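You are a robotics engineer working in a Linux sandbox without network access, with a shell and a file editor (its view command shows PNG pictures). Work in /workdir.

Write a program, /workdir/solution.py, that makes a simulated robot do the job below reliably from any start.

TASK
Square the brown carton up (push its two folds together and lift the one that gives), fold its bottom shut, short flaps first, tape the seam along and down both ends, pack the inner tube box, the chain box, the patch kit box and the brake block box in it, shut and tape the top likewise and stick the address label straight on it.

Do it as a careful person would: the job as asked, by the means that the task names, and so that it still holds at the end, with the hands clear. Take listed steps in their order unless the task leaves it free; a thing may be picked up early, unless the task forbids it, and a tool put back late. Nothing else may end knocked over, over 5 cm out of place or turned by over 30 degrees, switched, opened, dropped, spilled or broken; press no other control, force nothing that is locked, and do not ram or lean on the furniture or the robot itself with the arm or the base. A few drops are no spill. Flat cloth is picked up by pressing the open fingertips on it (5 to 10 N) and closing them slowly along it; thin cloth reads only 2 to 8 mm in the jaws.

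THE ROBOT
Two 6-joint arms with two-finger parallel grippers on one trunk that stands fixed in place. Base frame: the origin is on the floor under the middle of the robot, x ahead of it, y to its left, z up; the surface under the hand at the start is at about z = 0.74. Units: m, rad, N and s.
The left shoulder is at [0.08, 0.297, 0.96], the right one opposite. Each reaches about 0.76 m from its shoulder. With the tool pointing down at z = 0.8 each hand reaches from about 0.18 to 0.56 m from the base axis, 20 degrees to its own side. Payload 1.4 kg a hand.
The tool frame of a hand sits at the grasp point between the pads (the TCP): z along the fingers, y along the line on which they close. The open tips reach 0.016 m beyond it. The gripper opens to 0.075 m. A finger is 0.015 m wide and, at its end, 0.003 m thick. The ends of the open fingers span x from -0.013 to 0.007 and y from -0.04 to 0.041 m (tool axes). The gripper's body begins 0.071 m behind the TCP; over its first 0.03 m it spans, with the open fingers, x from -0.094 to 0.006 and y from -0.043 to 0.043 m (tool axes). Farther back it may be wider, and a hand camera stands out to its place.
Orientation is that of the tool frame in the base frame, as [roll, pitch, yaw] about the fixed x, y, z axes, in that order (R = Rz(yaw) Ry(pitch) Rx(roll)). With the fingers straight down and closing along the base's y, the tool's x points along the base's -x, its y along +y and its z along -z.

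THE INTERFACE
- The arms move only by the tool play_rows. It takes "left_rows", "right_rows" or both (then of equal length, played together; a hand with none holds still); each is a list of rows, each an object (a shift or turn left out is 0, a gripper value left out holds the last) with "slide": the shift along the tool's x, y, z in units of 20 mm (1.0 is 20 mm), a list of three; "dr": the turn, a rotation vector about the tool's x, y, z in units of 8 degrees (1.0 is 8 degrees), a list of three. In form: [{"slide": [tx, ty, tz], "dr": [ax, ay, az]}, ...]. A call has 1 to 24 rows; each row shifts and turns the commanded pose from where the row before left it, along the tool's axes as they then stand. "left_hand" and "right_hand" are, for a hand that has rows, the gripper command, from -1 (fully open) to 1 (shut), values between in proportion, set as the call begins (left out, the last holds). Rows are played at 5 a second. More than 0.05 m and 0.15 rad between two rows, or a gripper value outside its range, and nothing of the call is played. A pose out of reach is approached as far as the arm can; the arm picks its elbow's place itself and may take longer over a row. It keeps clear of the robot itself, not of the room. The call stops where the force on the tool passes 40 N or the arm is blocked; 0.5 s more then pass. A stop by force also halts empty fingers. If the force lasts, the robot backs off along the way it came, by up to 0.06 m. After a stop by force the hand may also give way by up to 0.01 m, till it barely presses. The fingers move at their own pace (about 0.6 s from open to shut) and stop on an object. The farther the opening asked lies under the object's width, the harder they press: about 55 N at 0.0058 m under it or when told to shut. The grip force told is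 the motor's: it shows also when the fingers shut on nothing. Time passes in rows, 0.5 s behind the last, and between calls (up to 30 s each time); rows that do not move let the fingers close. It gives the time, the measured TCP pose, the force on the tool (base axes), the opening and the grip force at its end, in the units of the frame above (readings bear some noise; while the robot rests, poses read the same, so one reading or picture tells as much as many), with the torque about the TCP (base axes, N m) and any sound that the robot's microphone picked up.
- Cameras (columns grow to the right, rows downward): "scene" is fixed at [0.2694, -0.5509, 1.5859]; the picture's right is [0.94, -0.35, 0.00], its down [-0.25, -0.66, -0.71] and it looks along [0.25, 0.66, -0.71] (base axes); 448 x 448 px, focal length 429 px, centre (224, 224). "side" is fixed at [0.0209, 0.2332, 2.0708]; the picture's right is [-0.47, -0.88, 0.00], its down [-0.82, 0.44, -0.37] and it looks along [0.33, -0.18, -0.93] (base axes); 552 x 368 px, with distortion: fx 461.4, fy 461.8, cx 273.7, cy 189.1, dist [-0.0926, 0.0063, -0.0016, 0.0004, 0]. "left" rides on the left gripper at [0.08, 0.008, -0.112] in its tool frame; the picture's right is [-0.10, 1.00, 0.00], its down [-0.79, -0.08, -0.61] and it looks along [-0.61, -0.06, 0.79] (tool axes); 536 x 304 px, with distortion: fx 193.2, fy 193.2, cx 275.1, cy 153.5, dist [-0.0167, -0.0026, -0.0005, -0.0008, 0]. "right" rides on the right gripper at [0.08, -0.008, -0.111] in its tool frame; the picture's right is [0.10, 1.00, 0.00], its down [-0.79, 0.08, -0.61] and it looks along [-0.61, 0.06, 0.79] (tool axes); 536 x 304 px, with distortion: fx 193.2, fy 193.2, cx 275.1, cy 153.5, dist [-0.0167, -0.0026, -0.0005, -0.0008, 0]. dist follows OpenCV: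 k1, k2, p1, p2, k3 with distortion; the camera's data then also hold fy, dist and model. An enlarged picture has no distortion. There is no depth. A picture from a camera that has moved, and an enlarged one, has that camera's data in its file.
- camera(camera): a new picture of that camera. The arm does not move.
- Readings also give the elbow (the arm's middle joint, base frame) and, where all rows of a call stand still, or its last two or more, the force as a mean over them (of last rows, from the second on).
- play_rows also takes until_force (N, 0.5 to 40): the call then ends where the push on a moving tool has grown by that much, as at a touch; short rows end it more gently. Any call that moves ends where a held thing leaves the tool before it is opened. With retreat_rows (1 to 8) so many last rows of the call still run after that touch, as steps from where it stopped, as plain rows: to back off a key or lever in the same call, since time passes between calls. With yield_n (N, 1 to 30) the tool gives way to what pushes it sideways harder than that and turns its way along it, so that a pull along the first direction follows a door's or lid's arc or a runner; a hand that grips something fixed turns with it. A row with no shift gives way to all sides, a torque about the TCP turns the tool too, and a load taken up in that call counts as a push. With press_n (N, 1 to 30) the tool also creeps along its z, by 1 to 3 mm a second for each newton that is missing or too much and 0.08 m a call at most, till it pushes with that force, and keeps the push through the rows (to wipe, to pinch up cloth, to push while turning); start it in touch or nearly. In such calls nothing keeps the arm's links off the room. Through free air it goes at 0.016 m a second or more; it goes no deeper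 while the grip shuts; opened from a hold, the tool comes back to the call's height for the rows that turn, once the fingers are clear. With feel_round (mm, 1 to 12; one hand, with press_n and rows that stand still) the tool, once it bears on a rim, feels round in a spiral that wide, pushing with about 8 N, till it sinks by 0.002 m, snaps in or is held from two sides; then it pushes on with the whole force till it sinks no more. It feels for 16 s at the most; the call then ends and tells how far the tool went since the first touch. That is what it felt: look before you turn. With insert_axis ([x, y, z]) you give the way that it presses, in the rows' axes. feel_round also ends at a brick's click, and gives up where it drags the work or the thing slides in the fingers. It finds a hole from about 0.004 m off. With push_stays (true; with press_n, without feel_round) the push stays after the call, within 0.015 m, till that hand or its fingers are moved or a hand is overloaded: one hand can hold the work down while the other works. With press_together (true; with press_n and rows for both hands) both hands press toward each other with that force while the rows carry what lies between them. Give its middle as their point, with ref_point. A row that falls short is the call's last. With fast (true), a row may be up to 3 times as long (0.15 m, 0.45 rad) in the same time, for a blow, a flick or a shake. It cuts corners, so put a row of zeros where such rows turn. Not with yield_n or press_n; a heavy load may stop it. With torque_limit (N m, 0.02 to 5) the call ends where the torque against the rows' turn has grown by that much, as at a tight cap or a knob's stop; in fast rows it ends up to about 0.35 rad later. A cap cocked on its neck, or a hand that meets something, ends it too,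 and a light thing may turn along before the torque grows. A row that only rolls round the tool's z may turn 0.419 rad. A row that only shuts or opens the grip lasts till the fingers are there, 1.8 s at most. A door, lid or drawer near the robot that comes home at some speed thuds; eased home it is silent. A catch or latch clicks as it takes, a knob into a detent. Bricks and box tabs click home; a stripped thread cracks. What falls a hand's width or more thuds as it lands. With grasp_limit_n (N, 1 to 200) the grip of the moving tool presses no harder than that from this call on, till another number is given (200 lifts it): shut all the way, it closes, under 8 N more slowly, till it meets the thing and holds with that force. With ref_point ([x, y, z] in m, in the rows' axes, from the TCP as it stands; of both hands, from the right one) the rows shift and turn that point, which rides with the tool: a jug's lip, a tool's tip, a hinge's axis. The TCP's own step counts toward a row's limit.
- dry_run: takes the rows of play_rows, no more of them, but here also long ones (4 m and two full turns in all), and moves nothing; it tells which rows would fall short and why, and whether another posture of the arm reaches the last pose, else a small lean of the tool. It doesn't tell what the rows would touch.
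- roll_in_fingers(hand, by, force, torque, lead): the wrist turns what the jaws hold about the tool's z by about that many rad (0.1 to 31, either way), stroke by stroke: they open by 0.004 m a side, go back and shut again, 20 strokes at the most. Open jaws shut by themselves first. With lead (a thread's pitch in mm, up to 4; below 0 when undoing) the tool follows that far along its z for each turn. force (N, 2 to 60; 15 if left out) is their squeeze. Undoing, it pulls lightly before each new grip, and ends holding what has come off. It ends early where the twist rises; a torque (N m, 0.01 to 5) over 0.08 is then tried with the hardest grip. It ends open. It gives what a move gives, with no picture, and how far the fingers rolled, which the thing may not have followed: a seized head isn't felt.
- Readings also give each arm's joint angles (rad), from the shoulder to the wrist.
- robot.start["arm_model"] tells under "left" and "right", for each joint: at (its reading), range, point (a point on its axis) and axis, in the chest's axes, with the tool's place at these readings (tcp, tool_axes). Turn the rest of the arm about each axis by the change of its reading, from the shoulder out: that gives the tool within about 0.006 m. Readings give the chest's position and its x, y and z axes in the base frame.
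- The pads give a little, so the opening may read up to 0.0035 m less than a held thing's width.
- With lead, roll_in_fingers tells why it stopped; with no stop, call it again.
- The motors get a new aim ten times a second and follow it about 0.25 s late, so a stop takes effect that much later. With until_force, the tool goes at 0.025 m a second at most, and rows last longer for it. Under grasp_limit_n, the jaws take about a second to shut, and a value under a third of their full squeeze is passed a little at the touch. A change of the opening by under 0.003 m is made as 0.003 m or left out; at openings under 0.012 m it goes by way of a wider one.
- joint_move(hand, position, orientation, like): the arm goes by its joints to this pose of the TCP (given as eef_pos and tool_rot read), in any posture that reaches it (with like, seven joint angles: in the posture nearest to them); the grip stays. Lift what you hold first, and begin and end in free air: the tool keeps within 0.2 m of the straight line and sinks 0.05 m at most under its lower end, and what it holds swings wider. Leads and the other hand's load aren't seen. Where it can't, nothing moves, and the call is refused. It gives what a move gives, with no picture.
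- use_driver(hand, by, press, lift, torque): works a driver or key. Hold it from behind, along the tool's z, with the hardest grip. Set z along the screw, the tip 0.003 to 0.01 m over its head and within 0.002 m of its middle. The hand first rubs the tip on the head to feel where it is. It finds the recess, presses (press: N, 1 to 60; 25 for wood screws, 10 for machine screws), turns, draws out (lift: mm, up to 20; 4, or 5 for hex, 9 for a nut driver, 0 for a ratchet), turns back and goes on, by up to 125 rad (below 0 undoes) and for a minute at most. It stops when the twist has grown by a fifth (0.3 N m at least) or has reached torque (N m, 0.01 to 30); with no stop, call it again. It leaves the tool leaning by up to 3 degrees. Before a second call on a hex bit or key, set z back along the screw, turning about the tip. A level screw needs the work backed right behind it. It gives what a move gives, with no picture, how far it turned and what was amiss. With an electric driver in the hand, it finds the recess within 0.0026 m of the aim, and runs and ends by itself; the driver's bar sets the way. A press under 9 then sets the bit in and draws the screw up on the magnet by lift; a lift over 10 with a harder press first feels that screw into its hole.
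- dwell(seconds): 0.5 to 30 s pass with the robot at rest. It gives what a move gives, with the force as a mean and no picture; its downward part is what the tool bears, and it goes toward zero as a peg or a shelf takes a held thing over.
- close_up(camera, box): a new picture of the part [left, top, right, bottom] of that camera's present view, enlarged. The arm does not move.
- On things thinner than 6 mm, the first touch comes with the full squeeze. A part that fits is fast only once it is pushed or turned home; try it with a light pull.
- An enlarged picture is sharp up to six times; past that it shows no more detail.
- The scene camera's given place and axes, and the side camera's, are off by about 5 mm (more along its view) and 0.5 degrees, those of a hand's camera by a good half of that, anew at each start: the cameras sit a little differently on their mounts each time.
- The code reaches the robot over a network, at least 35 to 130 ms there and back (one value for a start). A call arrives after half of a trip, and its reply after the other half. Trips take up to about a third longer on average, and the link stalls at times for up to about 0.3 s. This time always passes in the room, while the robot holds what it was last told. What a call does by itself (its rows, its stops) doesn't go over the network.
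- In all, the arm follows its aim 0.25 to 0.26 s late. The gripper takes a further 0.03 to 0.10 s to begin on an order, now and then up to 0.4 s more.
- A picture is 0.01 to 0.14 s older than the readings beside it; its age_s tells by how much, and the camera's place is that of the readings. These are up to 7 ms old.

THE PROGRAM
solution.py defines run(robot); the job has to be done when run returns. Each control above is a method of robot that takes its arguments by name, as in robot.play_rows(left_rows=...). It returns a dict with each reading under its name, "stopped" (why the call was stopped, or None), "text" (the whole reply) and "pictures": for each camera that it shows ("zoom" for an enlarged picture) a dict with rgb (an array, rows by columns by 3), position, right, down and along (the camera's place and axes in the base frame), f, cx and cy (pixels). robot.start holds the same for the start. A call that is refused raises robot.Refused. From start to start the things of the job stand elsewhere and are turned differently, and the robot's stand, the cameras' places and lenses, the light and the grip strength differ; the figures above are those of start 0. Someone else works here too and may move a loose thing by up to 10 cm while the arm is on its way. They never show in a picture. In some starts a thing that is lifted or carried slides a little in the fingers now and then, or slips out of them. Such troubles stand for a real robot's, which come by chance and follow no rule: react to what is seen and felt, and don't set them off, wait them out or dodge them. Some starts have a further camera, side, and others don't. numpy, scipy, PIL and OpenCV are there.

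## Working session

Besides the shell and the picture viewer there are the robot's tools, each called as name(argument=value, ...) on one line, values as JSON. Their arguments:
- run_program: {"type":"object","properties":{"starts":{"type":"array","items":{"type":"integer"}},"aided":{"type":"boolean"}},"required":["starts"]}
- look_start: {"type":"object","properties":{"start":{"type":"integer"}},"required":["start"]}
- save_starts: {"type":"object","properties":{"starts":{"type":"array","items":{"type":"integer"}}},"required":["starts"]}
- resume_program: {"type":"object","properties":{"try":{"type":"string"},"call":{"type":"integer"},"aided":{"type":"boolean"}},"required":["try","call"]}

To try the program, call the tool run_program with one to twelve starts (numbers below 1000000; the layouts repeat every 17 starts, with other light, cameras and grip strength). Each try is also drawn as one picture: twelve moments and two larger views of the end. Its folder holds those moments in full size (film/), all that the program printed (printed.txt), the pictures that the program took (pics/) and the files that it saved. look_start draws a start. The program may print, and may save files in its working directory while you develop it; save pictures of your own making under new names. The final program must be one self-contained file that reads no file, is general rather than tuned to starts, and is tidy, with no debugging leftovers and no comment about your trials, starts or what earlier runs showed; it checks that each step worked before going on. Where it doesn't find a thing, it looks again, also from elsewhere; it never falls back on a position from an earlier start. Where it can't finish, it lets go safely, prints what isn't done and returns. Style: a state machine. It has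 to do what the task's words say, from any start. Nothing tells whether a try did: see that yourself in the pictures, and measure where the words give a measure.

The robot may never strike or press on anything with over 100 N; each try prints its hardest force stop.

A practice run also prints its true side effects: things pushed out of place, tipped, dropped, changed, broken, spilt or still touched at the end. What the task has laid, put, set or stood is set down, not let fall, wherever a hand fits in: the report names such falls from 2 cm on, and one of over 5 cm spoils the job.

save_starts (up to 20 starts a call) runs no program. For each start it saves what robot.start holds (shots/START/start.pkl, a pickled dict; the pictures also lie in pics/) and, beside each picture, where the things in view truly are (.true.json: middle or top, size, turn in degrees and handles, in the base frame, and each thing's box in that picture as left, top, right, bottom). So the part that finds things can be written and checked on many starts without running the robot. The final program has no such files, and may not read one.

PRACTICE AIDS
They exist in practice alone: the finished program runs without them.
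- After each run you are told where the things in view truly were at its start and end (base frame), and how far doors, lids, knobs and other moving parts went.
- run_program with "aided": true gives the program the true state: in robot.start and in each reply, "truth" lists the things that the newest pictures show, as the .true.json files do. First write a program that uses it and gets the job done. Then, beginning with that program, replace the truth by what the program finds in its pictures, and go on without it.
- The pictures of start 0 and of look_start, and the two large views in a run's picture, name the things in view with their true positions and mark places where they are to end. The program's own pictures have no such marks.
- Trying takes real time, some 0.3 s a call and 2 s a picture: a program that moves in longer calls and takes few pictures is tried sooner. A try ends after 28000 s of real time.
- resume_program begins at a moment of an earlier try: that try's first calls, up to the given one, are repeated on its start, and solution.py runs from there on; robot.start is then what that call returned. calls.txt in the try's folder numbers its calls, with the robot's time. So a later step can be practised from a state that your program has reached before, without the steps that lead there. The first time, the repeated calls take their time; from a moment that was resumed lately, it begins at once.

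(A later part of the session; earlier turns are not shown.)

View /workdir/view/a.png

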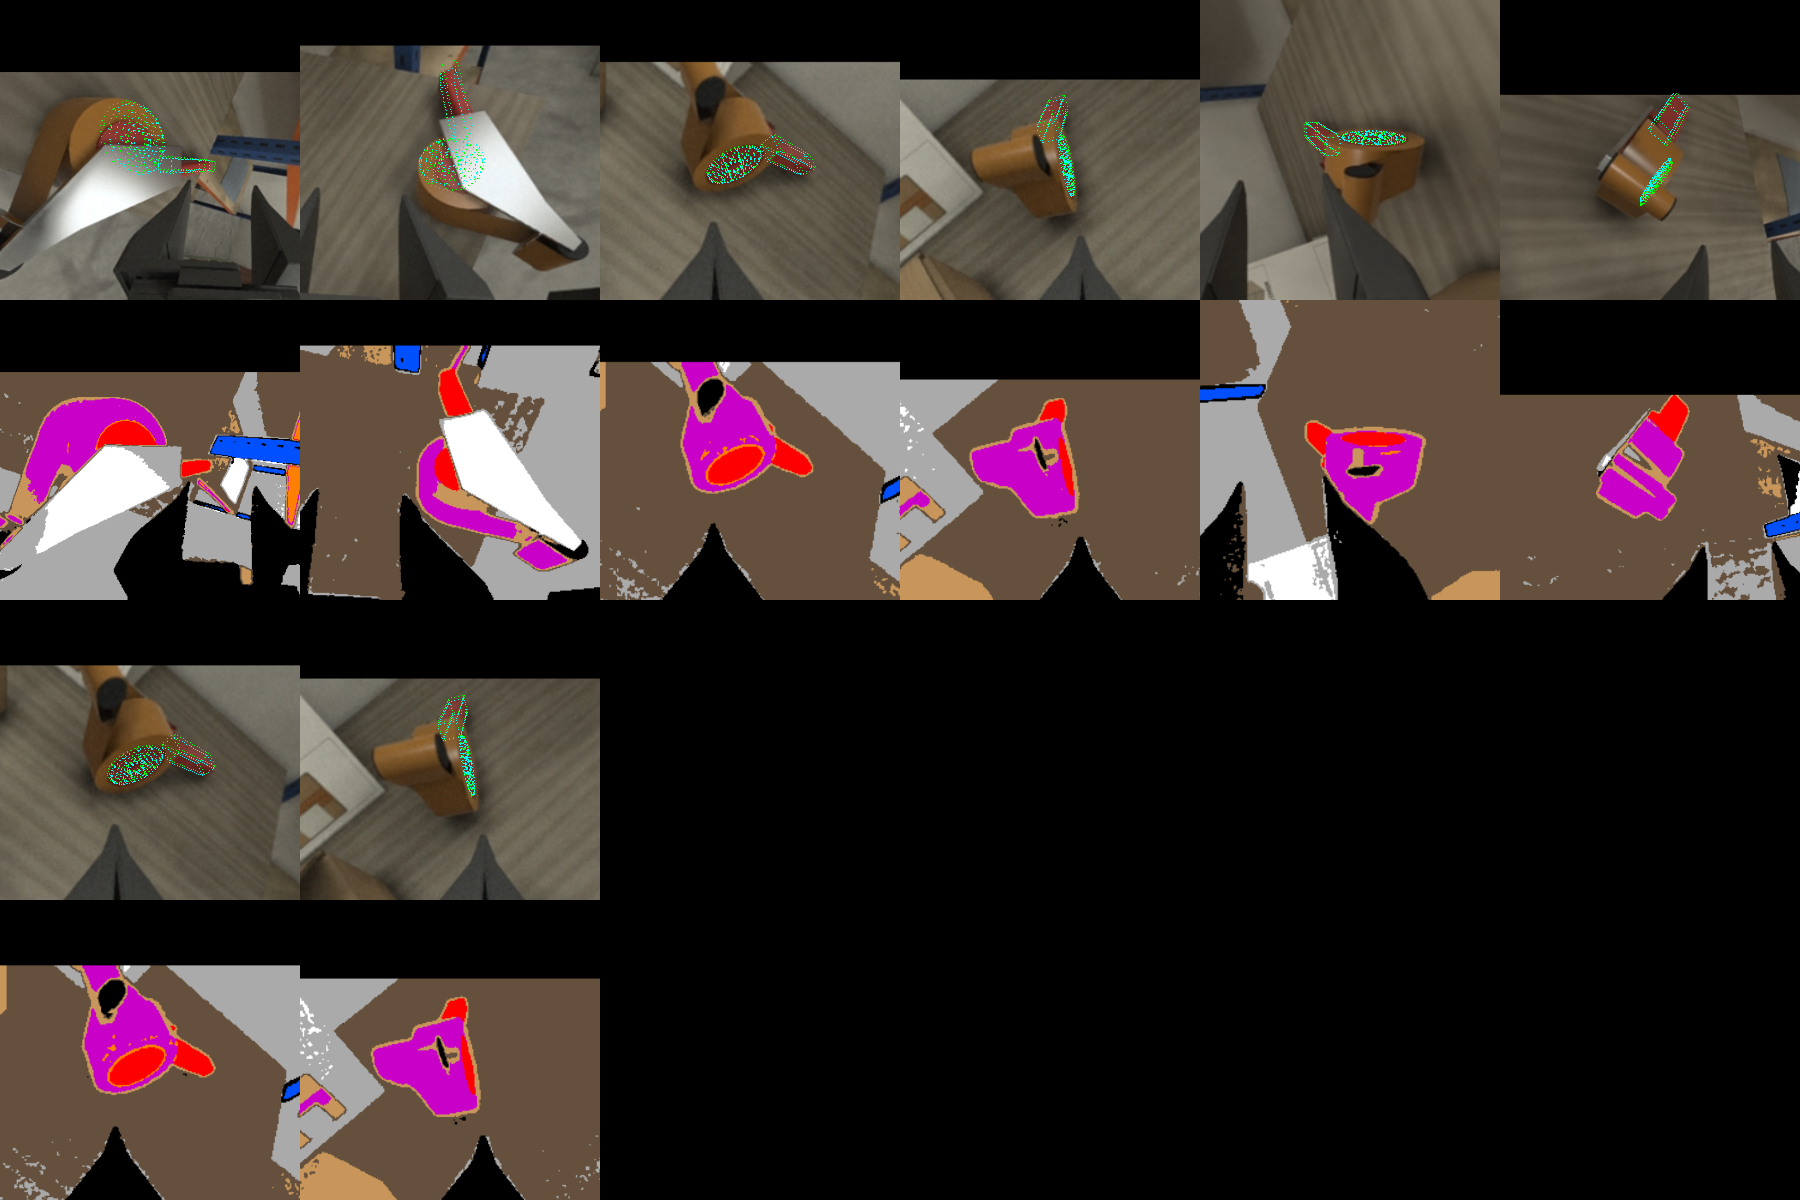

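```bash
cd /workdir; cp solution_140.py solution.py; cat src/*.py | cmp - solution_140.py && echo same; wc -l src/*.py; cat /tmp/sum141.txt | cut -c1-220 | head -60
```

```text
same
    93 src/00_head.py
   162 src/10_arm.py
   263 src/20_things.py
   186 src/30_plan.py
   601 src/35_holds.py
   222 src/40_motion.py
   240 src/50_vision.py
   401 src/55_eyes.py
   858 src/60_steps.py
  3026 total
## 141_start186 #1240 finish t=1899 cpu=171  flags 25
   #258 pinch carton 0.395 -0.091 0.872 u88 z-1.00 th88 T0=-4 B1=64 | off 100 slr 1.51/0.78 1s -1 +20 -2 yaw-45.5 th-0 B0+3 B1+4 T2-4 B2+3 B3+4 <<<<88
   TROUBLE the carton is not to be seen #258 ['fold_long_flaps:2711', 'pinch:2676', 'approach:2308', 'find:2105']
   TROUBLE the carton is not to be seen #314 ['fold_long_flaps:2711', 'pinch:2676', 'approach:2308', 'find:2105']
   TROUBLE the tape does not take #438 ['tape:2795']
   #528 check_tape carton 0.397 -0.096 0.871 u85 z-1.00 th88 T1=6 T3=-2 | off 1 slr 3.30/0.16 1s -4 +2 -1 yaw+0.1 th-1 B0-7 B1-41 B2-5 B3-29 <<<<41
   #594 None ['left hand out of reach, approached as far as the arm can: row 4 (row 4: the arm would meet the other arm; short by 0.007 m and 0.035 rad)']
   #595 REFUSED it found no way there; nothing moved ['attempt', 'tape_far_end', 'move', 'hold_still', 'command'] {'hand': 'right', 'position': [0.4384, 0.2241999999999999, 0.937
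   #684 take_box inner tube box [0.327 0.307 0.761] 150 | off 70 sl 1.43/0.01 0s -8 +5 +0 yaw-0.0 <<<<9
   #723 None ["left hand out of reach, approached as far as the arm can: row 1 (row 1: the arm can't take that pose from this posture; short by 0.0 m and 0.052 rad)"]
## 141_start188 #956 finish t=1522 cpu=145  flags 3
   #595 None ["left hand out of reach, approached as far as the arm can: row 1 (row 1: the arm can't take that pose from this posture; short by 0.0 m and 0.052 rad)"]
## 141_start190 #954 finish t=1414 cpu=154  flags 9
## 141_start191 #1030 finish t=1495 cpu=155  flags 29
   #133 squeeze_folds carton 0.394 -0.111 0.764 u99 z-0.00 th15  | off 17 slr 5.13/0.14 3s +1 -0 +4 yaw-0.5 th-9  <<<<17
   #552 fetch_box chain box [0.601 0.28  0.755] 158 | off 135 slr 1.82/0.24 0s +8 -7 +0 yaw-8.4 <<<<23
## 141_start192 #804 take_stock t=1628 cpu=146  flags 7
   #297 stopped in row 18 (right hand): the held thing left the tool; the commanded pose is now the measured one ['heard: thud']
   TROUBLE a move was cut short: stopped in row 18 (right hand): the held thing left the tool; the commanded pose is now the measured one #299 ['tape:2789', 'approach:2306', 'tra
   #332 retrieve_gun gun [0.418 0.196 0.769] -175 | off 141 rsrs 0.00/1.03 0s
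   #352 take_gun gun [ 0.3   -0.536  0.769] 54 | off 198 slr 0.12/0.17 0s +16 +25 +2 yaw-73.4 <<<<140
   TROUBLE the gun is not to be seen #352 ['lay_gun_ready:2425', 'move_gun:2417', 'take_gun:2407', 'approach:2308', 'find:2105']
   #422 take_stock gun [0.581 0.255 0.769] 17 | off 241 lslr 0.00/2.02 1s
   #454 take_gun gun [ 0.255 -0.573  0.769] 126 | off 70 sr 0.22/0.13 0s -29 -12 +2 yaw-1.0 <<<<33
   TROUBLE the gun is not to be seen #454 ['lay_gun_ready:2425', 'move_gun:2417', 'take_gun:2407', 'approach:2308', 'find:2105']
   #480 take_stock gun [ 0.258 -0.633  0.769] 10 | off 253 lslr 0.00/0.00 0s
   TROUBLE the gun is nowhere to be found #543 ['take_stock:2243', 'seek:2164']
   TROUBLE the gun is nowhere to be found #630 ['take_stock:2243', 'seek:2164']
## 141_start193 #994 finish t=1508 cpu=150  flags 2
   #492 None ["left hand out of reach, approached as far as the arm can: row 1 (row 1: the arm can't take that pose from this posture; short by 0.0 m and 0.052 rad)"]
## 141_start194 #1021 finish t=1586 cpu=156  flags 15
   TROUBLE no posture serves to bend a flap #234 ['fold_long_flaps:2705', 'pinch:2676', 'approach:2304', 'plan:2673', 'best_of:649']
## 141_start195 #1088 finish t=1531 cpu=162  flags 16
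   #538 None ["left hand out of reach, approached as far as the arm can: row 1 (row 1: the arm can't take that pose from this posture; short by 0.0 m and 0.052 rad)"]
   #629 None ["right hand out of reach, approached as far as the arm can: row 1 (row 1: the arm can't take that pose from this posture; short by 0.0 m and 0.052 rad)"]
## 141_start199 #1201 take_stock t=2154 cpu=236  flags 20
   #67 take_in label [0.5   0.259 0.815] 22 | off 64 slrl 6.14/0.00 2s -7 +5 +0 yaw+1.2 <<<<10
   TROUBLE the carton has gone askew #213 ['fold_short_flaps:2656']
   TROUBLE the carton has gone askew #256 ['fold_short_flaps:2656']
   #531 take_box chain box [0.24  0.279 0.755] -77 | off 60 sl 2.15/0.07 0s -6 +4 +0 yaw+0.9 <<<<8
   #839 stopped in row 14 (right hand): the held thing left the tool; the commanded pose is now the measured one []
   TROUBLE a move was cut short: stopped in row 14 (right hand): the held thing left the tool; the commanded pose is now the measured one #841 ['tape:2789', 'approach:2306', 'tra
   #860 retrieve_gun gun [ 0.505 -0.373  0.769] 136 | off 83 rsrs 1.01/0.98 0s
   #874 retrieve_gun gun [ 0.508 -0.375  0.769] 136 | off 86 rsrs 1.05/0.90 0s
   TROUBLE the gun is nowhere to be found #892 ['retrieve_gun:2435', 'seek:2164']
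   #945 take_stock gun [ 0.51  -0.372  0.769] 134 | off 85 lslr 1.63/1.87 1s
   #971 take_stock gun [0.51  0.265 0.769] 154 | off 168 lslr 0.00/2.28 1s
   TROUBLE the gun is nowhere to be found #997 ['take_stock:2243', 'seek:2164']
## 141_start200 #1048 finish t=1526 cpu=158  flags 17
   #532 stopped in row 4 (left hand): the held thing left the tool; the commanded pose is now the measured one []
   TROUBLE a move was cut short: stopped in row 4 (left hand): the held thing left the tool; the commanded pose is now the measured one #534 ['pack:2912', 'take_box:2882', 'move:
```

```bash
cd /workdir; cat src/00_head.py src/20_things.py
```

```text
"""Squares up, folds, tapes, packs and labels a carton with two soft-jointed arms.

The file has five layers: arm geometry, models of the things on the table, posture
planning and motion, vision, and the state machine that does the job.
"""
from collections import Counter, namedtuple
from contextlib import suppress
from copy import copy
from functools import lru_cache
from itertools import cycle, product

import cv2
import numpy as np
from scipy.ndimage import maximum_filter1d
from scipy.spatial.transform import Rotation

DEG = np.pi / 180
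TABLE = 0.74
AHEAD, LEFT, UP = np.eye(3)
ZERO = np.zeros(3)
DOWN = np.diag([-1.0, 1.0, -1.0])


class Trouble(Exception):
    """A step did not work out; the state machine decides what to do next."""


class Slip(Trouble):
    """A held thing has slid in the fingers, or out of them."""


class Crowded(Trouble):
    """The robot has cut a move short to keep its arms apart."""


def vec(*parts):
    return np.array(parts, float)


def norm(v):
    return np.linalg.norm(v, axis=-1)


def unit(v):
    return v / norm(v)[..., None]


def dot(a, b):
    return np.sum(a * b, axis=-1)


def rotation(vector):
    vector = np.asarray(vector, float)
    return Rotation.from_rotvec(vector.reshape(-1, 3)).as_matrix().reshape(vector.shape + (3,))


def rotation_vector(matrix):
    return Rotation.from_matrix(matrix).as_rotvec()


def angle_between(a, b):
    """The angle of the turn from one frame to another, in radians."""
    return norm(rotation_vector(a.T @ b))


def turn(axis, degrees):
    return rotation(np.asarray(degrees, float)[..., None] * DEG * axis)


def heading(degrees):
    return turn(UP, degrees) @ AHEAD


def bearing(v):
    return np.arctan2(v[1], v[0]) / DEG


def wrap(degrees, period=360):
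    return (degrees + period / 2) % period - period / 2


def axes_from(z, x):
    """The right-handed frame with this z axis and an x axis as near to x as can be."""
    z = unit(z)
    x = unit(x - z * dot(z, x)[..., None])
    return np.stack(np.broadcast_arrays(x, np.cross(z, x), z), -1)


def grid(*ranges):
    """Every combination of the ranges, as one flat array for each."""
    return [part.ravel() for part in np.meshgrid(*ranges, indexing='ij')]


# ---------------------------------------------------------------- the things on the table

Block = namedtuple('Block', 'centre axes half margin', defaults=(0.0,))

BOARD = 0.0035                  # thickness of the card
LENGTH, WIDTH = 0.22, 0.16      # of the carton, inside
FLAP = 0.0795
SET = 0.55                      # the part of its bend that a flap keeps once it is let go
SHORT_SIDES, LONG_SIDES = (0, 2), (1, 3)
TOP, BOTTOM = 1, -1


class Carton:
    """Four walls hinged into a tube, with a flap at both ends of each.

    Its x axis runs along the long walls and its z axis from bottom to top. The sides are
    numbered round z from the short wall at +x. The corner angle is 0 when flat, 90 when square.
    """

    def __init__(self, centre, axes, corner, flaps=None):
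        self.centre, self.axes, self.corner = centre, axes, corner
        self.flaps = dict(flaps or {(side, end): 0.0 for side in range(4) for end in (TOP, BOTTOM)})

    def changed(self, centre=None, axes=None, corner=None, flaps=()):
        return Carton(self.centre if centre is None else centre, self.axes if axes is None else axes,
                      self.corner if corner is None else corner, {**self.flaps, **dict(flaps)})

    def wall(self, side):
        """A wall as a block whose x axis points outward and whose z axis points to the top."""
        slant = heading(180 - self.corner)
        if side in SHORT_SIDES:
            middle, out, half = LENGTH / 2 * AHEAD, np.cross(slant, UP), vec(BOARD / 2, WIDTH / 2, 0.047)
        else:
            middle, out, half = WIDTH / 2 * slant, LEFT, vec(BOARD / 2, LENGTH / 2, 0.0507)
        sign = 1 if side < 2 else -1
        return Block(self.centre + sign * self.axes @ (middle + BOARD / 2 * out),
                     self.axes @ axes_from(UP, sign * out), half)

    def hinge(self, side, end):
        wall = self.wall(side)
        return wall.centre + end * wall.half[2] * wall.axes[:, 2]

    def flap(self, side, end, angle=None):
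        """A flap as a block whose x axis points out of its outer face and whose z axis to its free edge."""
        wall = self.wall(side)
        axes = axes_from(end * wall.axes[:, 2], wall.axes[:, 0])
        axes = axes @ turn(LEFT, -(self.flaps[side, end] if angle is None else angle))
        return Block(self.hinge(side, end) + FLAP / 2 * axes[:, 2], axes,
                     vec(BOARD / 2, wall.half[1] - 0.002, FLAP / 2))

    def upper_flaps(self, sides):
        return [self.flap(side, self.upper_end()) for side in sides]

    def blocks(self):
        return [self.wall(side) for side in range(4)] + [self.flap(*key) for key in self.flaps]

    def corners(self):
        return np.vstack([corners_of(block) for block in self.blocks()])

    def resting(self, gap=0.0):
        """The same carton with its lowest point this far over the table."""
        return self.changed(self.centre + (TABLE + gap - self.corners()[:, 2].min()) * UP)

    def at(self, place, course):
        """The same carton slid to a place on the table and turned so that it runs along this bearing."""
        return self.changed(vec(*place[:2], self.centre[2]), turn(UP, course - self.course()) @ self.axes)

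    def tipped(self, angle):
        return self.changed(axes=turn(self.along(), angle) @ self.axes).resting()

    def toward(self, goal, part):
        return self.at(self.centre + (goal.centre - self.centre) * part,
                       self.course() + wrap(goal.course() - self.course()) * part)

    def bent(self, sides, angle):
        """The same carton with these of its upper flaps at another angle."""
        return self.changed(flaps={(side, self.upper_end()): angle for side in sides})

    def squared(self):
        """The standing carton once its short flaps have pushed it square; both pairs of walls give alike."""
        return self.changed(axes=self.axes @ turn(UP, (90 - self.corner) / 2), corner=90) if self.upper_end() else self

    def course(self):
        return bearing(self.along()) % 360

    def left_side(self):
        """The short side that is nearer to the left arm."""
        return 0 if self.axes[:, 0] @ heading(110) > 0 else 2

    def side_of(self, arm):
        """The short side that is nearer to an arm."""
        return self.left_side() if arm.side > 0 else 2 - self.left_side()

    def along(self):
        """The direction of the long walls, toward the left arm."""
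        return unit(self.axes[:, 0] * vec(1, 1, 0)) * (1 - self.left_side())

    def upper_end(self):
        """TOP or BOTTOM, or 0 while the carton lies on a wall."""
        return int(round(self.axes[2, 2]))

    def is_loose(self):
        """Whether no flap is bent in far enough to keep the walls square."""
        return max(self.flaps.values()) < 35

    def is_askew(self):
        """Whether the walls are so far from square that the short flaps would jam against the long ones."""
        return self.is_loose() and abs(self.corner - 90) > 9

    def is_shut(self, angle=80):
        """Whether the carton stands with both upper long flaps bent in by more than this."""
        return self.upper_end() and min(self.flaps[side, self.upper_end()] for side in LONG_SIDES) > angle

    def lid(self):
        """The outer face of the upper end once that is shut, with x along the seam."""
        return Block(self.centre + (0.0507 + BOARD / 2) * UP, axes_from(UP, self.along()),
                     vec(LENGTH / 2 + BOARD, WIDTH / 2 + BOARD, 0))

    def floor(self):
        """The inside of the shut bottom of the upright carton, with x along the seam."""
        return Block(vec(*self.centre[:2], TABLE + 2 * BOARD), self.lid().axes, vec(LENGTH / 2, WIDTH / 2, 0))

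    def holds(self, point):
        """Whether a point lies in or over the upright carton."""
        floor = self.floor()
        return self.upper_end() == TOP and all((np.abs((point - floor.centre) @ floor.axes) < floor.half + 0.012)[:2])


def corners_of(block):
    return block.centre + (np.stack(grid(*[(-1, 1)] * 3), -1) * block.half) @ block.axes.T


def face_area(block):
    return 4 * np.sort(block.half)[1:].prod()


def moved(thing, old, new):
    """A block that has gone along with something as that went from its old pose to its new one."""
    change = new.axes @ old.axes.T
    return thing._replace(centre=new.centre + change @ (thing.centre - old.centre), axes=change @ thing.axes)


def between(a, b, part):
    """The pose that lies this part of the way from one pose to another."""
    return Block(a.centre + (b.centre - a.centre) * part,
                 a.axes @ rotation(rotation_vector(a.axes.T @ b.axes) * part), ZERO)


def apart(a, b):
    """About how far the edges of a thing lie apart in two of its poses."""
    return norm(a.centre - b.centre) + 0.1 * angle_between(a.axes, b.axes)


# The tape gun's frame: x from the handle toward the roller, z along the roller.
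GUN_HALF = vec(0.1535, 0.0625, 0.029)
GUN_WEIGHT = 2.2
ROLL = vec(0.037, 0.01, 0)
ROLLER, ROLLER_RADIUS = vec(0.1415, -0.0495, 0), 0.012
HANDLE, HANDLE_HALF = vec(-0.088, -0.017, 0), vec(0.064, 0.011, 0.014)
GUN_SPHERES = np.array([[*(ROLL + 0.028 * heading(angle)), 0.027] for angle in range(0, 360, 60)]
                       + [[-0.135, -0.017, 0, 0.02], [-0.1, -0.017, 0, 0.02], [0.11, -0.03, 0, 0.024]]
                       + [[*(ROLLER + side * UP), ROLLER_RADIUS] for side in (-0.02, 0.02)])

# The boxes, as they are to lie in the frame of the carton's floor: two stacks of two.
SLOTS = {'inner tube box': Block(vec(-0.053, 0, 0.021), np.eye(3), vec(0.055, 0.026, 0.021)),
         'chain box': Block(vec(0.062, 0, 0.015), np.eye(3), vec(0.044, 0.027, 0.015)),
         'patch kit box': Block(vec(-0.06, 0, 0.054), np.eye(3), vec(0.034, 0.02, 0.012)),
         'brake block box': Block(vec(0.059, 0, 0.045), np.eye(3), vec(0.03, 0.021, 0.015))}
BOX_WEIGHTS = dict(zip(SLOTS, (1.3, 2.5, 0.3, 0.5)))

# The label's frame: x along its long side, from the end that stands out of the feeder.
LABEL_HALF, LABEL_HEIGHT = vec(0.057, 0.038, 0.0002), TABLE + 0.075
LABEL_SPHERES = np.array([[x, y, z, 0.022] for x, z in ((-0.02, 0), (0.015, -0.04)) for y in (-0.02, 0.02)])
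FEEDER_HALF, SIGN_HALF = vec(0.059, 0.06, 0.036), vec(0.002, 0.21, 0.16)

LEVEL = np.eye(3)
ORIGIN = Block(ZERO, LEVEL, ZERO)
TABLE_SIZE = vec(0.65, 1.2)
TABLE_TOP = Block(vec(0.7, 0, TABLE - 0.1), LEVEL, vec(0.7, 1, 0.1), 0.003)
TRUNK = [Block(vec(0.02, 0, 0.825), LEVEL, vec(0.137, 0.45, 0.027), 0.015),
         Block(vec(0.02, 0, 0.875), LEVEL, vec(0.1, 0.37, 0.03), 0.015),
         Block(vec(-0.05, 0, 1.2), LEVEL, vec(0.027, 0.027, 0.5), 0.02)]
# Where things may stand before anything has been looked at: on the table, at its back and at its ends.
UNSEEN = TRUNK + [TABLE_TOP._replace(margin=0.1), Block(vec(0.8, 0, TABLE), LEVEL, vec(0.22, 1, 0.23)),
                  Block(vec(0.7, 0.49, 1), LEVEL, vec(0.5, 0.1, 1)), Block(vec(0.7, -0.65, 1), LEVEL, vec(0.5, 0.1, 1))]


def gun_blocks(gun):
    parts = [Block(ROLL, turn(UP, angle), vec(0.05, 0.029, 0.029), 0.003) for angle in (0, 60, 120)]
    parts += [Block(vec(0.11, -0.028, 0), turn(UP, -30), vec(0.052, 0.018, 0.029), 0.003),
              Block(HANDLE, LEVEL, HANDLE_HALF, 0.002)]
    return [moved(part, ORIGIN, gun) for part in parts]


def load_of(name, thing):
    """Spheres that fill a carried thing, its weight, and its point of balance."""
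    if name == 'gun':
        return GUN_SPHERES, GUN_WEIGHT, ROLL
    if name == 'label':
        return LABEL_SPHERES, 0, ZERO
    return np.c_[corners_of(ORIGIN._replace(half=thing.half - 0.008)), np.full(8, 0.012)], BOX_WEIGHTS[name], ZERO


def blocks_of(name, thing):
    if name == 'carton':
        return thing.blocks()
    return gun_blocks(thing) if name == 'gun' else [thing._replace(margin=0.01 if name == 'sign' else 0.004)]


class World:
    """Where the things on the table were last seen, by name; what is held, packed or stuck on is left out."""

    def __init__(self):
        self.things = {}
        self.slots = dict(SLOTS)
        self.walls = []
        self.table_edge = None

    @property
    def carton(self):
        return self.things['carton']

    def changed(self, name, thing):
        """The world as it would be with one thing at another pose."""
        world = copy(self)
        world.things = {**self.things, name: thing}
        return world

    def roll_over(self, name):
        """Note that a box lies on another of its long faces than was thought; it is then packed that way."""
        box, slot = self.things[name], self.slots[name]
        half, rise = box.half[[0, 2, 1]], (box.half[1] - box.half[2]) * UP
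        self.things[name] = box._replace(centre=box.centre + rise, half=half)
        for other, above in self.slots.items():
            if above.centre[0] * slot.centre[0] > 0 and above.centre[2] > slot.centre[2]:
                self.slots[other] = above._replace(centre=above.centre + 2 * rise)
        self.slots[name] = slot._replace(centre=slot.centre + rise, half=half)

    def screens(self, *names):
        """What may hide these things from a camera."""
        return TRUNK + [block for name, thing in self.things.items() if name not in names
                        for block in blocks_of(name, thing)]

    def all_but(self, *names):
        """The obstacles on and round the table, without these things."""
        return self.walls + self.screens(*names)

    def clutter(self):
        return self.all_but('carton')

    def around(self):
        return [TABLE_TOP] + self.clutter()

    def everything(self):
        return [TABLE_TOP] + self.all_but()

    def has_room_for(self, carton, gap=0.012):
        """Whether the carton would stand firmly on the table and clear of everything else."""
        lattice = np.stack(grid((0,), np.linspace(-1, 1, 9), np.linspace(-1, 1, 4)), -1)
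        points = np.vstack([block.centre + (lattice * block.half) @ block.axes.T for block in carton.blocks()])
        return carton.centre[0] > self.table_edge + 0.075 and clearance(points, 0, self.clutter()) > gap
```

```bash
cd /workdir; sed -n 1,430p src/60_steps.py
```

```text
# ---------------------------------------------------------------- the job

Held = namedtuple('Held', 'name hold home')
FOLD_RISES = (0, 0.0015, -0.001, 0.0025, -0.002)    # heights at which the right fold is tried, from its middle
CREEP = 0.02    # how far the flat carton goes to the left as it is opened
FOLDS_HOME = 21     # the force, in N, that tells that the folds go no farther
SQUARE = 68     # the corner angle from which the carton can be stood up
MISS = vec(0.007, -0.007, 2.5)  # by how much the carton may miss its place: ahead, to the left, in degrees
SWING = 5       # how far the open tube may turn to the left, in degrees, as its flaps are folded
TRACKS = (0, 0.007, -0.007)     # how far beside the seam the roller is aimed, in turn, until the tape takes
TRIES = 12      # how often a state may come round without the job getting on


def grip_for(name):
    """How hard a thing is gripped, in N."""
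    return 15 if name in SLOTS else 200


class Job:
    """The state machine. Each state is a method that does one step, checks it, and gives the next state."""

    def __init__(self, robot):
        self.hands = Hands(robot)
        self.left, self.right = self.hands.arms
        self.world = World()
        self.eyes = Eyes(self.hands, self.world)
        self.held = {}              # by arm
        self.gun_home = None        # where the gun lay before it was taken
        self.gun_ready = None       # where it was laid for taping
        self.intended = []          # the pose that the carton is being carried to
        self.shifts = 0             # how often it has been shifted since it was last tipped
        self.rises = cycle(FOLD_RISES)
        self.seam = None            # the aim with which the left hand holds the long flaps down
        self.track = 0              # how far beside the seam the roller is aimed
        self.passes = Counter()     # how often each end has been gone over with the gun
        self.first = None           # the long flap that is to be folded first
        self.pinching = {}          # by arm, the side of the long flap that is between its jaws
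        self.taped = set()
        self.unpacked = list(SLOTS)
        self.label_spot = None      # where on the lid the label was laid
        self.labelled = False
        self.doubts = []            # what has been left although it was not seen to be right

    def run(self):
        state, visits = self.survey, Counter()
        while state:
            key = state, len(self.taped), len(self.unpacked)
            visits[key] += 1
            state = self.attempt(state if visits[key] <= TRIES else self.finish)

    def attempt(self, state):
        try:
            return state()
        except Trouble as trouble:
            print(f'{state.__name__}: {trouble}')
            return self.retrieve_gun if self.seam and isinstance(trouble, Slip) else self.take_stock

    def survey(self):
        self.eyes.survey()
        return self.lay_gun_ready

    def take_stock(self):
        """After trouble: let go, look at everything anew, and tell from that which step is due."""
        world, eyes = self.world, self.eyes
        if not eyes.surveyed:
            return self.survey
        self.seam = None
        self.let_go(self.hands.arms, keep='label')
        guesses = [world.carton, *self.intended, sprung_back(world.carton)]
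        unsure = [block._replace(margin=0.02) for guess in guesses for block in guess.blocks()]
        pictures = eyes.look_round(world.carton.centre, world.around() + unsure, 2)
        eyes.seek('carton', guesses + toppled(world.carton), pictures)
        self.intended = []
        for name in [name for name in ('gun', *SLOTS) if name in world.things]:
            if world.carton.holds(eyes.seek(name, [world.things[name]], pictures, TUMBLED).centre) and name in SLOTS:
                self.note_packed(name)
        if TOP not in self.taped and not self.gun_is_ready():
            return self.lay_gun_ready
        return self.step_due()

    def step_due(self):
        carton, end = self.world.carton, self.end_in_work()
        if not carton.upper_end():
            return self.stand_up if carton.corner > SQUARE else self.square_up if carton.corner > 12 else self.open_up
        if carton.upper_end() != end:
            return self.lay_on_side
        if self.held:
            within_reach = laying_plan(self.world, self.hands.arms, carton, self.held[self.left].hold)[1] < TIGHT
            return self.lay_label if within_reach else self.draw_carton
        if end not in self.taped and carton.is_shut():
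            return self.check_tape
        if carton.is_askew() or not self.workable(carton):
            return self.true_up if carton.is_loose() else self.stand_up
        if end == TOP and self.unpacked:
            return self.pack
        if end not in self.taped:
            folded = min(carton.flaps[side, end] for side in SHORT_SIDES) > 78
            barred = max(carton.flaps[side, end] for side in LONG_SIDES) > 9
            return self.fold_again if folded else self.raise_flaps if barred else self.fold_short_flaps
        return self.return_gun if self.gun_home else self.press_label if self.label_spot else self.take_label

    def finish(self):
        try:
            self.let_go(self.hands.arms)
        except Trouble as trouble:
            print(f'letting go: {trouble}')
        undone = [f'shutting and taping the {name}'
                  for end, name in ((BOTTOM, 'bottom'), (TOP, 'top')) if end not in self.taped]
        undone += [f'packing the {name}' for name in self.unpacked]
        undone += ['putting the tape gun back'] * bool(self.gun_home) + ['sticking the label on'] * (not self.labelled)
        print('Not done: ' + ', '.join(undone + self.doubts) if undone + self.doubts else 'Done.')

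    # ---- what the states share

    def end_in_work(self):
        return TOP if BOTTOM in self.taped else BOTTOM

    def limit(self):
        """The cost from which work waits until the carton stands better; a tight fit will do if shifting is no help."""
        return TIGHT if self.shifts < 2 else UNFIT

    def work_on(self, carton):
        return work_left(self.world, self.hands.arms, carton, self.unpacked * (carton.upper_end() == TOP),
                         TOP in self.taped)

    def workable(self, carton, limit=None):
        return strain(self.work_on(carton)) < (limit or self.limit())

    def approach(self, name, plan, opening, parts=alone):
        """Bring hands to the first of their planned aims; give them all, fitted to a last look at the thing.

        If that look shows the thing, or its parts that are to be gripped, somewhere else, the aims are planned anew.
        """
        thing = self.world.things[name]
        for _ in range(4):
            paths = plan(thing)
            for arm, path in paths.items():
                self.hands.travel(arm, path[0], self.world.everything(), opening)
            self.hands.settle(*paths)
            before, thing = thing, self.eyes.find(name)
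            if max(map(apart, parts(before), parts(thing))) < 0.012:
                return [[carried(aim, before, thing) for aim in path] for path in paths.values()]
        raise Trouble(f'the {name} does not stay where it was seen')

    def stand_back(self, *arms):
        """Take hands up and out of the way; one that the other bars goes after it."""
        for arm in arms[:-1]:
            with suppress(Trouble):
                self.hands.travel(arm, arm.raised(), self.world.everything())
        for arm in arms[::-1]:
            self.hands.travel(arm, arm.raised(), self.world.everything())

    def note_held(self, arm, name, hold, home):
        self.held[arm] = Held(name, hold, home)
        arm.load(hold, *load_of(name, home))

    def note_gripped(self, arm, name, at):
        thing = self.world.things.pop(name)
        self.note_held(arm, name, carried(arm.measured(at), thing, ORIGIN), thing)

    def note_laid(self, arm, pose):
        self.world.things[self.held.pop(arm).name] = pose
        arm.unload()

    def check_hold(self, arm):
        """The hold that a hand now has on its thing, which may have slid in the fingers."""
        name, hold, home = self.held[arm]
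        arm.unload()
        self.note_held(arm, name, self.eyes.find_held(arm, name, hold, home), home)
        return self.held[arm].hold

    def release(self, arm, way, goal, play):
        """Take the held thing along a way and down onto its goal, open the jaws by some play, and come back."""
        hands = self.hands
        for aim in way:
            hands.move({arm: aim}, step=0.015)
            hands.settle(arm)
        depth = hands.feel_ahead(arm, -UP, 1.2 * FEEL_FROM, FEEL_FROM / 5)
        self.note_laid(arm, goal)
        hands.move({arm: shifted(way[-1], -depth * UP, -1.5 * UP)}, step=0.005)
        hands.grip(arm, min(OPEN, hands.width(arm) + play))
        hands.move({arm: way[::-1]}, step=0.015)

    def put_down(self, arm, goal, height=0.07):
        """Lay the held thing on the table, coming down from this height."""
        hands, world, (name, hold, _) = self.hands, self.world, self.held[arm]
        hands.travel(arm, shifted(placed(hold, goal), height * UP), world.everything())
        aim = placed(self.check_hold(arm), goal)
        way = [shifted(aim, above * UP) for above in (height, FEEL_FROM)]
        self.release(arm, best_of([(way, way_cost(arm, way, world.all_but()))], f'put the {name} down'), goal, 0.024)
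        hands.move({arm: shifted(aim, 0.08 * UP)})
        return self.eyes.find(name)

    def way_back(self, arm):
        """The aims that take a hand out of the open carton, or ease it back from something that it is close to."""
        here, carton = arm.measured(TIP), self.world.things.get('carton')
        if carton and self.unpacked and carton.holds(here.point):
            return [aim for aim in way_in(arm, here, carton.floor())[::-1] if aim.point[2] >= here.point[2]]
        if carton and clearance(*arm.spheres(arm.true_joints(arm.read)), self.world.everything()) < 0.015:
            away = 0.015 * unit(here.point - carton.centre) + 0.01 * UP
            return [here, shifted(here, away - 0.035 * here.axes[:, 2] * (arm not in self.held))]
        return [arm.aim]

    def let_go(self, arms, keep=None):
        """Draw hands off whatever they touch, lay down what they hold, and raise them."""
        hands, world = self.hands, self.world
        for arm, (name, hold, home) in list(self.held.items()):
            if name != 'label' and hands.grip(arm, 0, grip_for(name)) < 0.012:
                fallen = pose_held(arm, hold, home)
                self.note_laid(arm, home._replace(centre=vec(*fallen.centre[:2], home.centre[2]),
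                                                  axes=turn(UP, bearing(fallen.axes[:, 0]))))
        for arm in arms:
            if arm not in self.held and hands.bites(arm):
                hands.grip(arm, min(OPEN, hands.width(arm) + 0.018))
        with suppress(Trouble):     # together, lest what is squeezed between the hands springs away
            hands.move({arm: arm.aim if arm in self.pinching else self.way_back(arm) for arm in arms}, step=0.01)
        for arm in [arm for arm in arms if arm in self.pinching]:
            with suppress(Trouble):
                self.ease_off(arm)
        with suppress(Trouble):     # a hand that holds something may bar the other one
            self.stand_back(*[arm for arm in arms if arm not in self.held])
        for arm, (name, hold, home) in list(self.held.items()):
            if name != 'label':
                self.put_down(arm, free_place(world, arm, name, hold, home))
            elif name != keep:
                hands.travel(arm, label_aim(home, hold, *LABEL_DOWN[0]), world.everything())
                self.release(arm, [label_aim(home, hold, *place) for place in LABEL_DOWN[:-1]], home, 0.008)
        self.stand_back(*arms)

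    # ---- the gun

    def take_gun(self, holds, costs):
        """Grip the gun by the best of some holds, given what each costs in the work that follows."""
        def plan(gun):
            aim = placed(best_of(zip(holds, costs + gun_costs(self.world, self.right, gun, holds)),
                                 'take the gun'), gun)
            return {self.right: [shifted(aim, 0.07 * UP), aim]}

        way, = self.approach('gun', plan, GUN_JAWS)
        self.hands.move({self.right: way}, step=0.015)
        self.hands.settle(self.right)
        if not 0.017 < self.hands.grip(self.right, 0) < 0.027:
            raise Trouble('the jaws missed the handle of the gun')
        self.gun_home = self.gun_home or self.world.things['gun']
        self.note_gripped(self.right, 'gun', ZERO)

    def move_gun(self, goal):
        """Lift the gun a little and lay it down nearby; tell how far from its goal it comes to lie."""
        self.take_gun(GUN_HOLDS, np.arange(len(GUN_HOLDS)) / 4 + gun_costs(self.world, self.right, goal, GUN_HOLDS))
        self.hands.move({self.right: shifted(self.right.aim, 0.03 * UP)}, step=0.012)
        return apart(self.put_down(self.right, goal, 0.03), goal)

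    def gun_is_ready(self):
        return self.gun_ready and apart(self.world.things['gun'], self.gun_ready) < 0.03

    def lay_gun_ready(self):
        if self.move_gun(gun_aside(self.world, self.right, self.world.things['gun'])) > 0.04:
            raise Trouble('the gun does not lie where it was laid')
        self.gun_ready = self.world.things['gun']
        return self.tape if self.seam else self.step_due()

    def retrieve_gun(self):
        """Get the gun ready to be gripped anew, while the left hand goes on holding the seam."""
        self.hands.move({self.left: self.seam}, step=0.008)
        self.let_go([self.right])
        gun = self.world.things['gun']
        self.eyes.seek('gun', [gun], self.eyes.look_round(gun.centre, self.world.everything(), 2), TUMBLED)
        return self.tape if self.gun_is_ready() else self.lay_gun_ready

    def return_gun(self):
        if self.move_gun(self.gun_home) > 0.03:
            raise Trouble('the gun is not back in its place')
        self.gun_home = None
        return self.take_label

    # ---- squaring up

    def slide_flat(self):
        """If need be, slide the flat carton to where both hands get at its folds; tell whether it fell short."""
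        world, arms, carton = self.world, self.hands.arms, self.world.carton
        options = []
        for ahead, left, part in zip(*grid(np.arange(-0.12, 0.13, 0.03), np.arange(-0.18, 0.1, 0.03), (0, 0.5, 1))):
            pose = carton.changed(carton.centre + vec(ahead, left, 0),
                                  turn(UP, part * (90 - bearing(carton.along()))) @ carton.axes)
            way = apart(pose, carton)
            options.append((pose, 400 * (pose.centre[0] - WORK_SPOT[0]) ** 2 + 10 * way + 2 * (way > 0.003)))

        def rate(pose):
            cost, ajar = fold_spot(world, arms, opened(pose, 2), CREEP)[1], opened(slid_along(pose, CREEP), 28)
            return pose, cost + (cost < UNFIT and squaring_plan(world, arms, ajar)[1] / 2)

        goal = best_of([search(options, rate, 3, len(options))], 'reach the folds')
        if apart(goal, carton) <= 0.003:
            return False

        def plan(lying):
            flat = opened(lying, 2)
            rise = 2 * (lying.centre - flat.centre)
            rises = {self.left: rise * UP * min(1, lying.corner / 55), self.right: rise}
            drags = {arm: drag_plan(arm, flat.centre + 0.13 * arm.side * flat.along() + 0.005 * UP, flat,
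                                    opened(goal, 2), world.clutter(), 5, rises[arm]) for arm in arms}
            return {arm: best_of([drags[arm]], 'slide the carton') for arm in arms}

        self.hands.move(dict(zip(arms, self.approach('carton', plan, 0))), step=0.012)
        return apart(self.eyes.find('carton', goal), goal) > 0.005

    def squeeze_folds(self):
        """Feel for the two folds, push them together and lift the right one; tell whether the carton opened."""
        hands, world, left, right = self.hands, self.world, self.left, self.right
        spot, backs, heights = None, dict.fromkeys(hands.arms, 0.012), dict.fromkeys(hands.arms, 0)

        def plan(flat):
            nonlocal spot
            spot = best_of([fold_spot(world, hands.arms, flat)], 'reach the folds')
            return {arm: [fold_aim(arm, flat, spot, 2, 0, backs[arm], 0.03)] for arm in hands.arms}

        def on_fold(arm, corner, squeeze, back=0.0, above=0.0):
            aim = fold_aim(arm, carton, spot, corner, squeeze, backs[arm] + back, heights[arm] + above)
            return aim._replace(force=aim.force - 3 * UP * (arm is left and not above))

        def on_folds(*moments):
            return {arm: [on_fold(arm, *moment) for moment in moments] for arm in hands.arms}

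        self.approach('carton', plan, 0)
        carton = world.carton
        heights = hands.feel_table({arm: on_fold(arm, 0, 0) for arm in hands.arms})
        heights[right] += next(self.rises)
        hands.move({left: on_fold(left, 2, 0), right: on_fold(right, 2, 0, -0.008, 0.001)}, step=0.005)
        hands.settle(right, within=0.001)
        backs[right] -= 0.008 + hands.feel_ahead(right, carton.along(), 0.04, 0.002)
        if backs[right] < -0.032:
            raise Trouble('the fingertips did not meet the folds')
        hands.move({right: on_fold(right, 2, 0, 0.002)})
        hands.settle(right, within=0.0007, tries=4)
        hands.move(on_folds((2, 0, -0.001), (2, 3), (2, 19)), step=0.006)
        hands.move(on_folds((14, 19)), step=0.004)
        pushed = slid_along(carton, backs[left])
        if self.eyes.find('carton', opened(pushed, 14), tilted(opened(pushed, 2), 5), opened(pushed, 2)).corner < 7:
            hands.move(on_folds((2, 19), (2, 0, 0.01, 0.012), (2, 0, 0.012, 0.03)), step=0.008)
            self.eyes.find('carton', opened(pushed, 2))
            return False
        hands.move(on_folds(*[(angle, max(3, 190 / angle)) for angle in np.linspace(14, 90, 9)]), step=0.008)
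        hands.move(on_folds(*[(angle, 1) for angle in range(80, 20, -10)], (27, 0, 0.03, 0.004)), step=0.012)
        return self.eyes.find('carton', opened(pushed, 27)).corner > 12

    def open_up(self):
        """Open the flat carton at its folds, which have to be met to a millimetre or two."""
        for _ in range(3):
            if not self.slide_flat():
                break
        if not any(self.squeeze_folds() for _ in range(2)):
            raise Trouble('neither fold gives')
        return self.square_up

    def square_up(self):
        """Take the opened carton well past square, for it springs back by some fifty degrees."""
        hands, world, left, right, square = self.hands, self.world, self.left, self.right, None

        def plan(carton):
            nonlocal square
            ways, square = best_of([squaring_plan(world, hands.arms, carton)], 'reach the folds')
            return ways

        if squaring_plan(world, hands.arms, world.carton)[1] >= 4 * TIGHT:
            self.slide_flat()
            return self.step_due()
        stopping, pushing = self.approach('carton', plan, 0)
        hands.grip(right, ASTRIDE)
        self.intended = [square]
        hands.move({left: stopping[:10], right: pushing[:10]}, step=0.008)
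        hands.move({left: stopping[10:]}, step=0.015)
        for aim in pushing[10:-len(BACK_TO_SQUARE)]:
            hands.move({right: aim}, step=0.008)
            if hands.borne(right) > FOLDS_HOME:
                break
        hands.move({right: pushing[-len(BACK_TO_SQUARE):]}, step=0.006)
        if self.eyes.find('carton', square, opened(square, 50)).corner < SQUARE:
            raise Trouble('the carton does not stay square')
        return self.stand_up

    # ---- turning the carton

    def carry(self, goal, tip=0):
        """Squeeze the carton between the fingertips, tip it about its long axis, and set it down at a goal."""
        hands, world = self.hands, self.world

        def plan(carton):
            return {arm: best_of([squeeze_plan(world, arm, tipping(carton, goal, tip))], 'turn the carton')
                    for arm in hands.arms}

        paths = dict(zip(hands.arms, self.approach('carton', plan, 0)))
        if world.carton.corner < SQUARE:
            raise Trouble('the carton has not stayed square')
        self.intended = [tipping(world.carton, goal, tip)[-1].resting()]
        self.shifts = 0 if tip else self.shifts + 1
        hands.move({arm: path[:3] for arm, path in paths.items()}, step=0.005)
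        hands.move({arm: path[3:-3] for arm, path in paths.items()}, step=0.01)
        hands.move({arm: path[-3:] for arm, path in paths.items()}, step=0.006)
        return self.eyes.find('carton', *self.intended, world.carton.toward(goal, 1))

    def places(self, carton):
        """Poses on the table that have room for this carton, each with a cost for lying far from the best."""
        course = WORK_COURSE + carton.course() - carton.squared().course()
        poses = [carton.at(WORK_SPOT + 0.02 * vec(ahead, left), course + more)
                 for ahead, left, more in product(range(-4, 5), range(-3, 4), (-8, -5, -2.5, 0))]
        best = course - SWING * carton.is_loose()
        return [(pose, 40 * norm(pose.centre[:2] - WORK_SPOT) + 0.15 * abs(pose.course() - best))
                for pose in poses if self.world.has_room_for(pose, 0.02)]

    def work_place(self, carton, cost_of_getting, detour=np.inf):
        """The best of the places to which this carton can be got and where the next work can be done on it.

        At the cost of a detour, one will do from which it has to be shifted on.
        """
        def working(pose):
            misses = (pose.at(pose.centre[:2] + way * MISS[:2], pose.course() + way * MISS[2]) for way in (1, -1))
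            return strain(self.work_on(pose)) or 1.3 * (not all(self.workable(missed, TIGHT) for missed in misses))

        def rate(pose):
            getting = strain([lambda: cost_of_getting(pose)])
            return pose, getting + (getting < UNFIT and min(working(pose), detour))

        return best_of([search(self.places(carton), rate, 0, 60)], 'work on the carton')

    def lay_on_side(self):
        """Tip the standing carton onto a wall, where it can then be stood on its other end."""
        world, arms, carton = self.world, self.hands.arms, self.world.carton

        def rate(option):
            pose, tip = option
```

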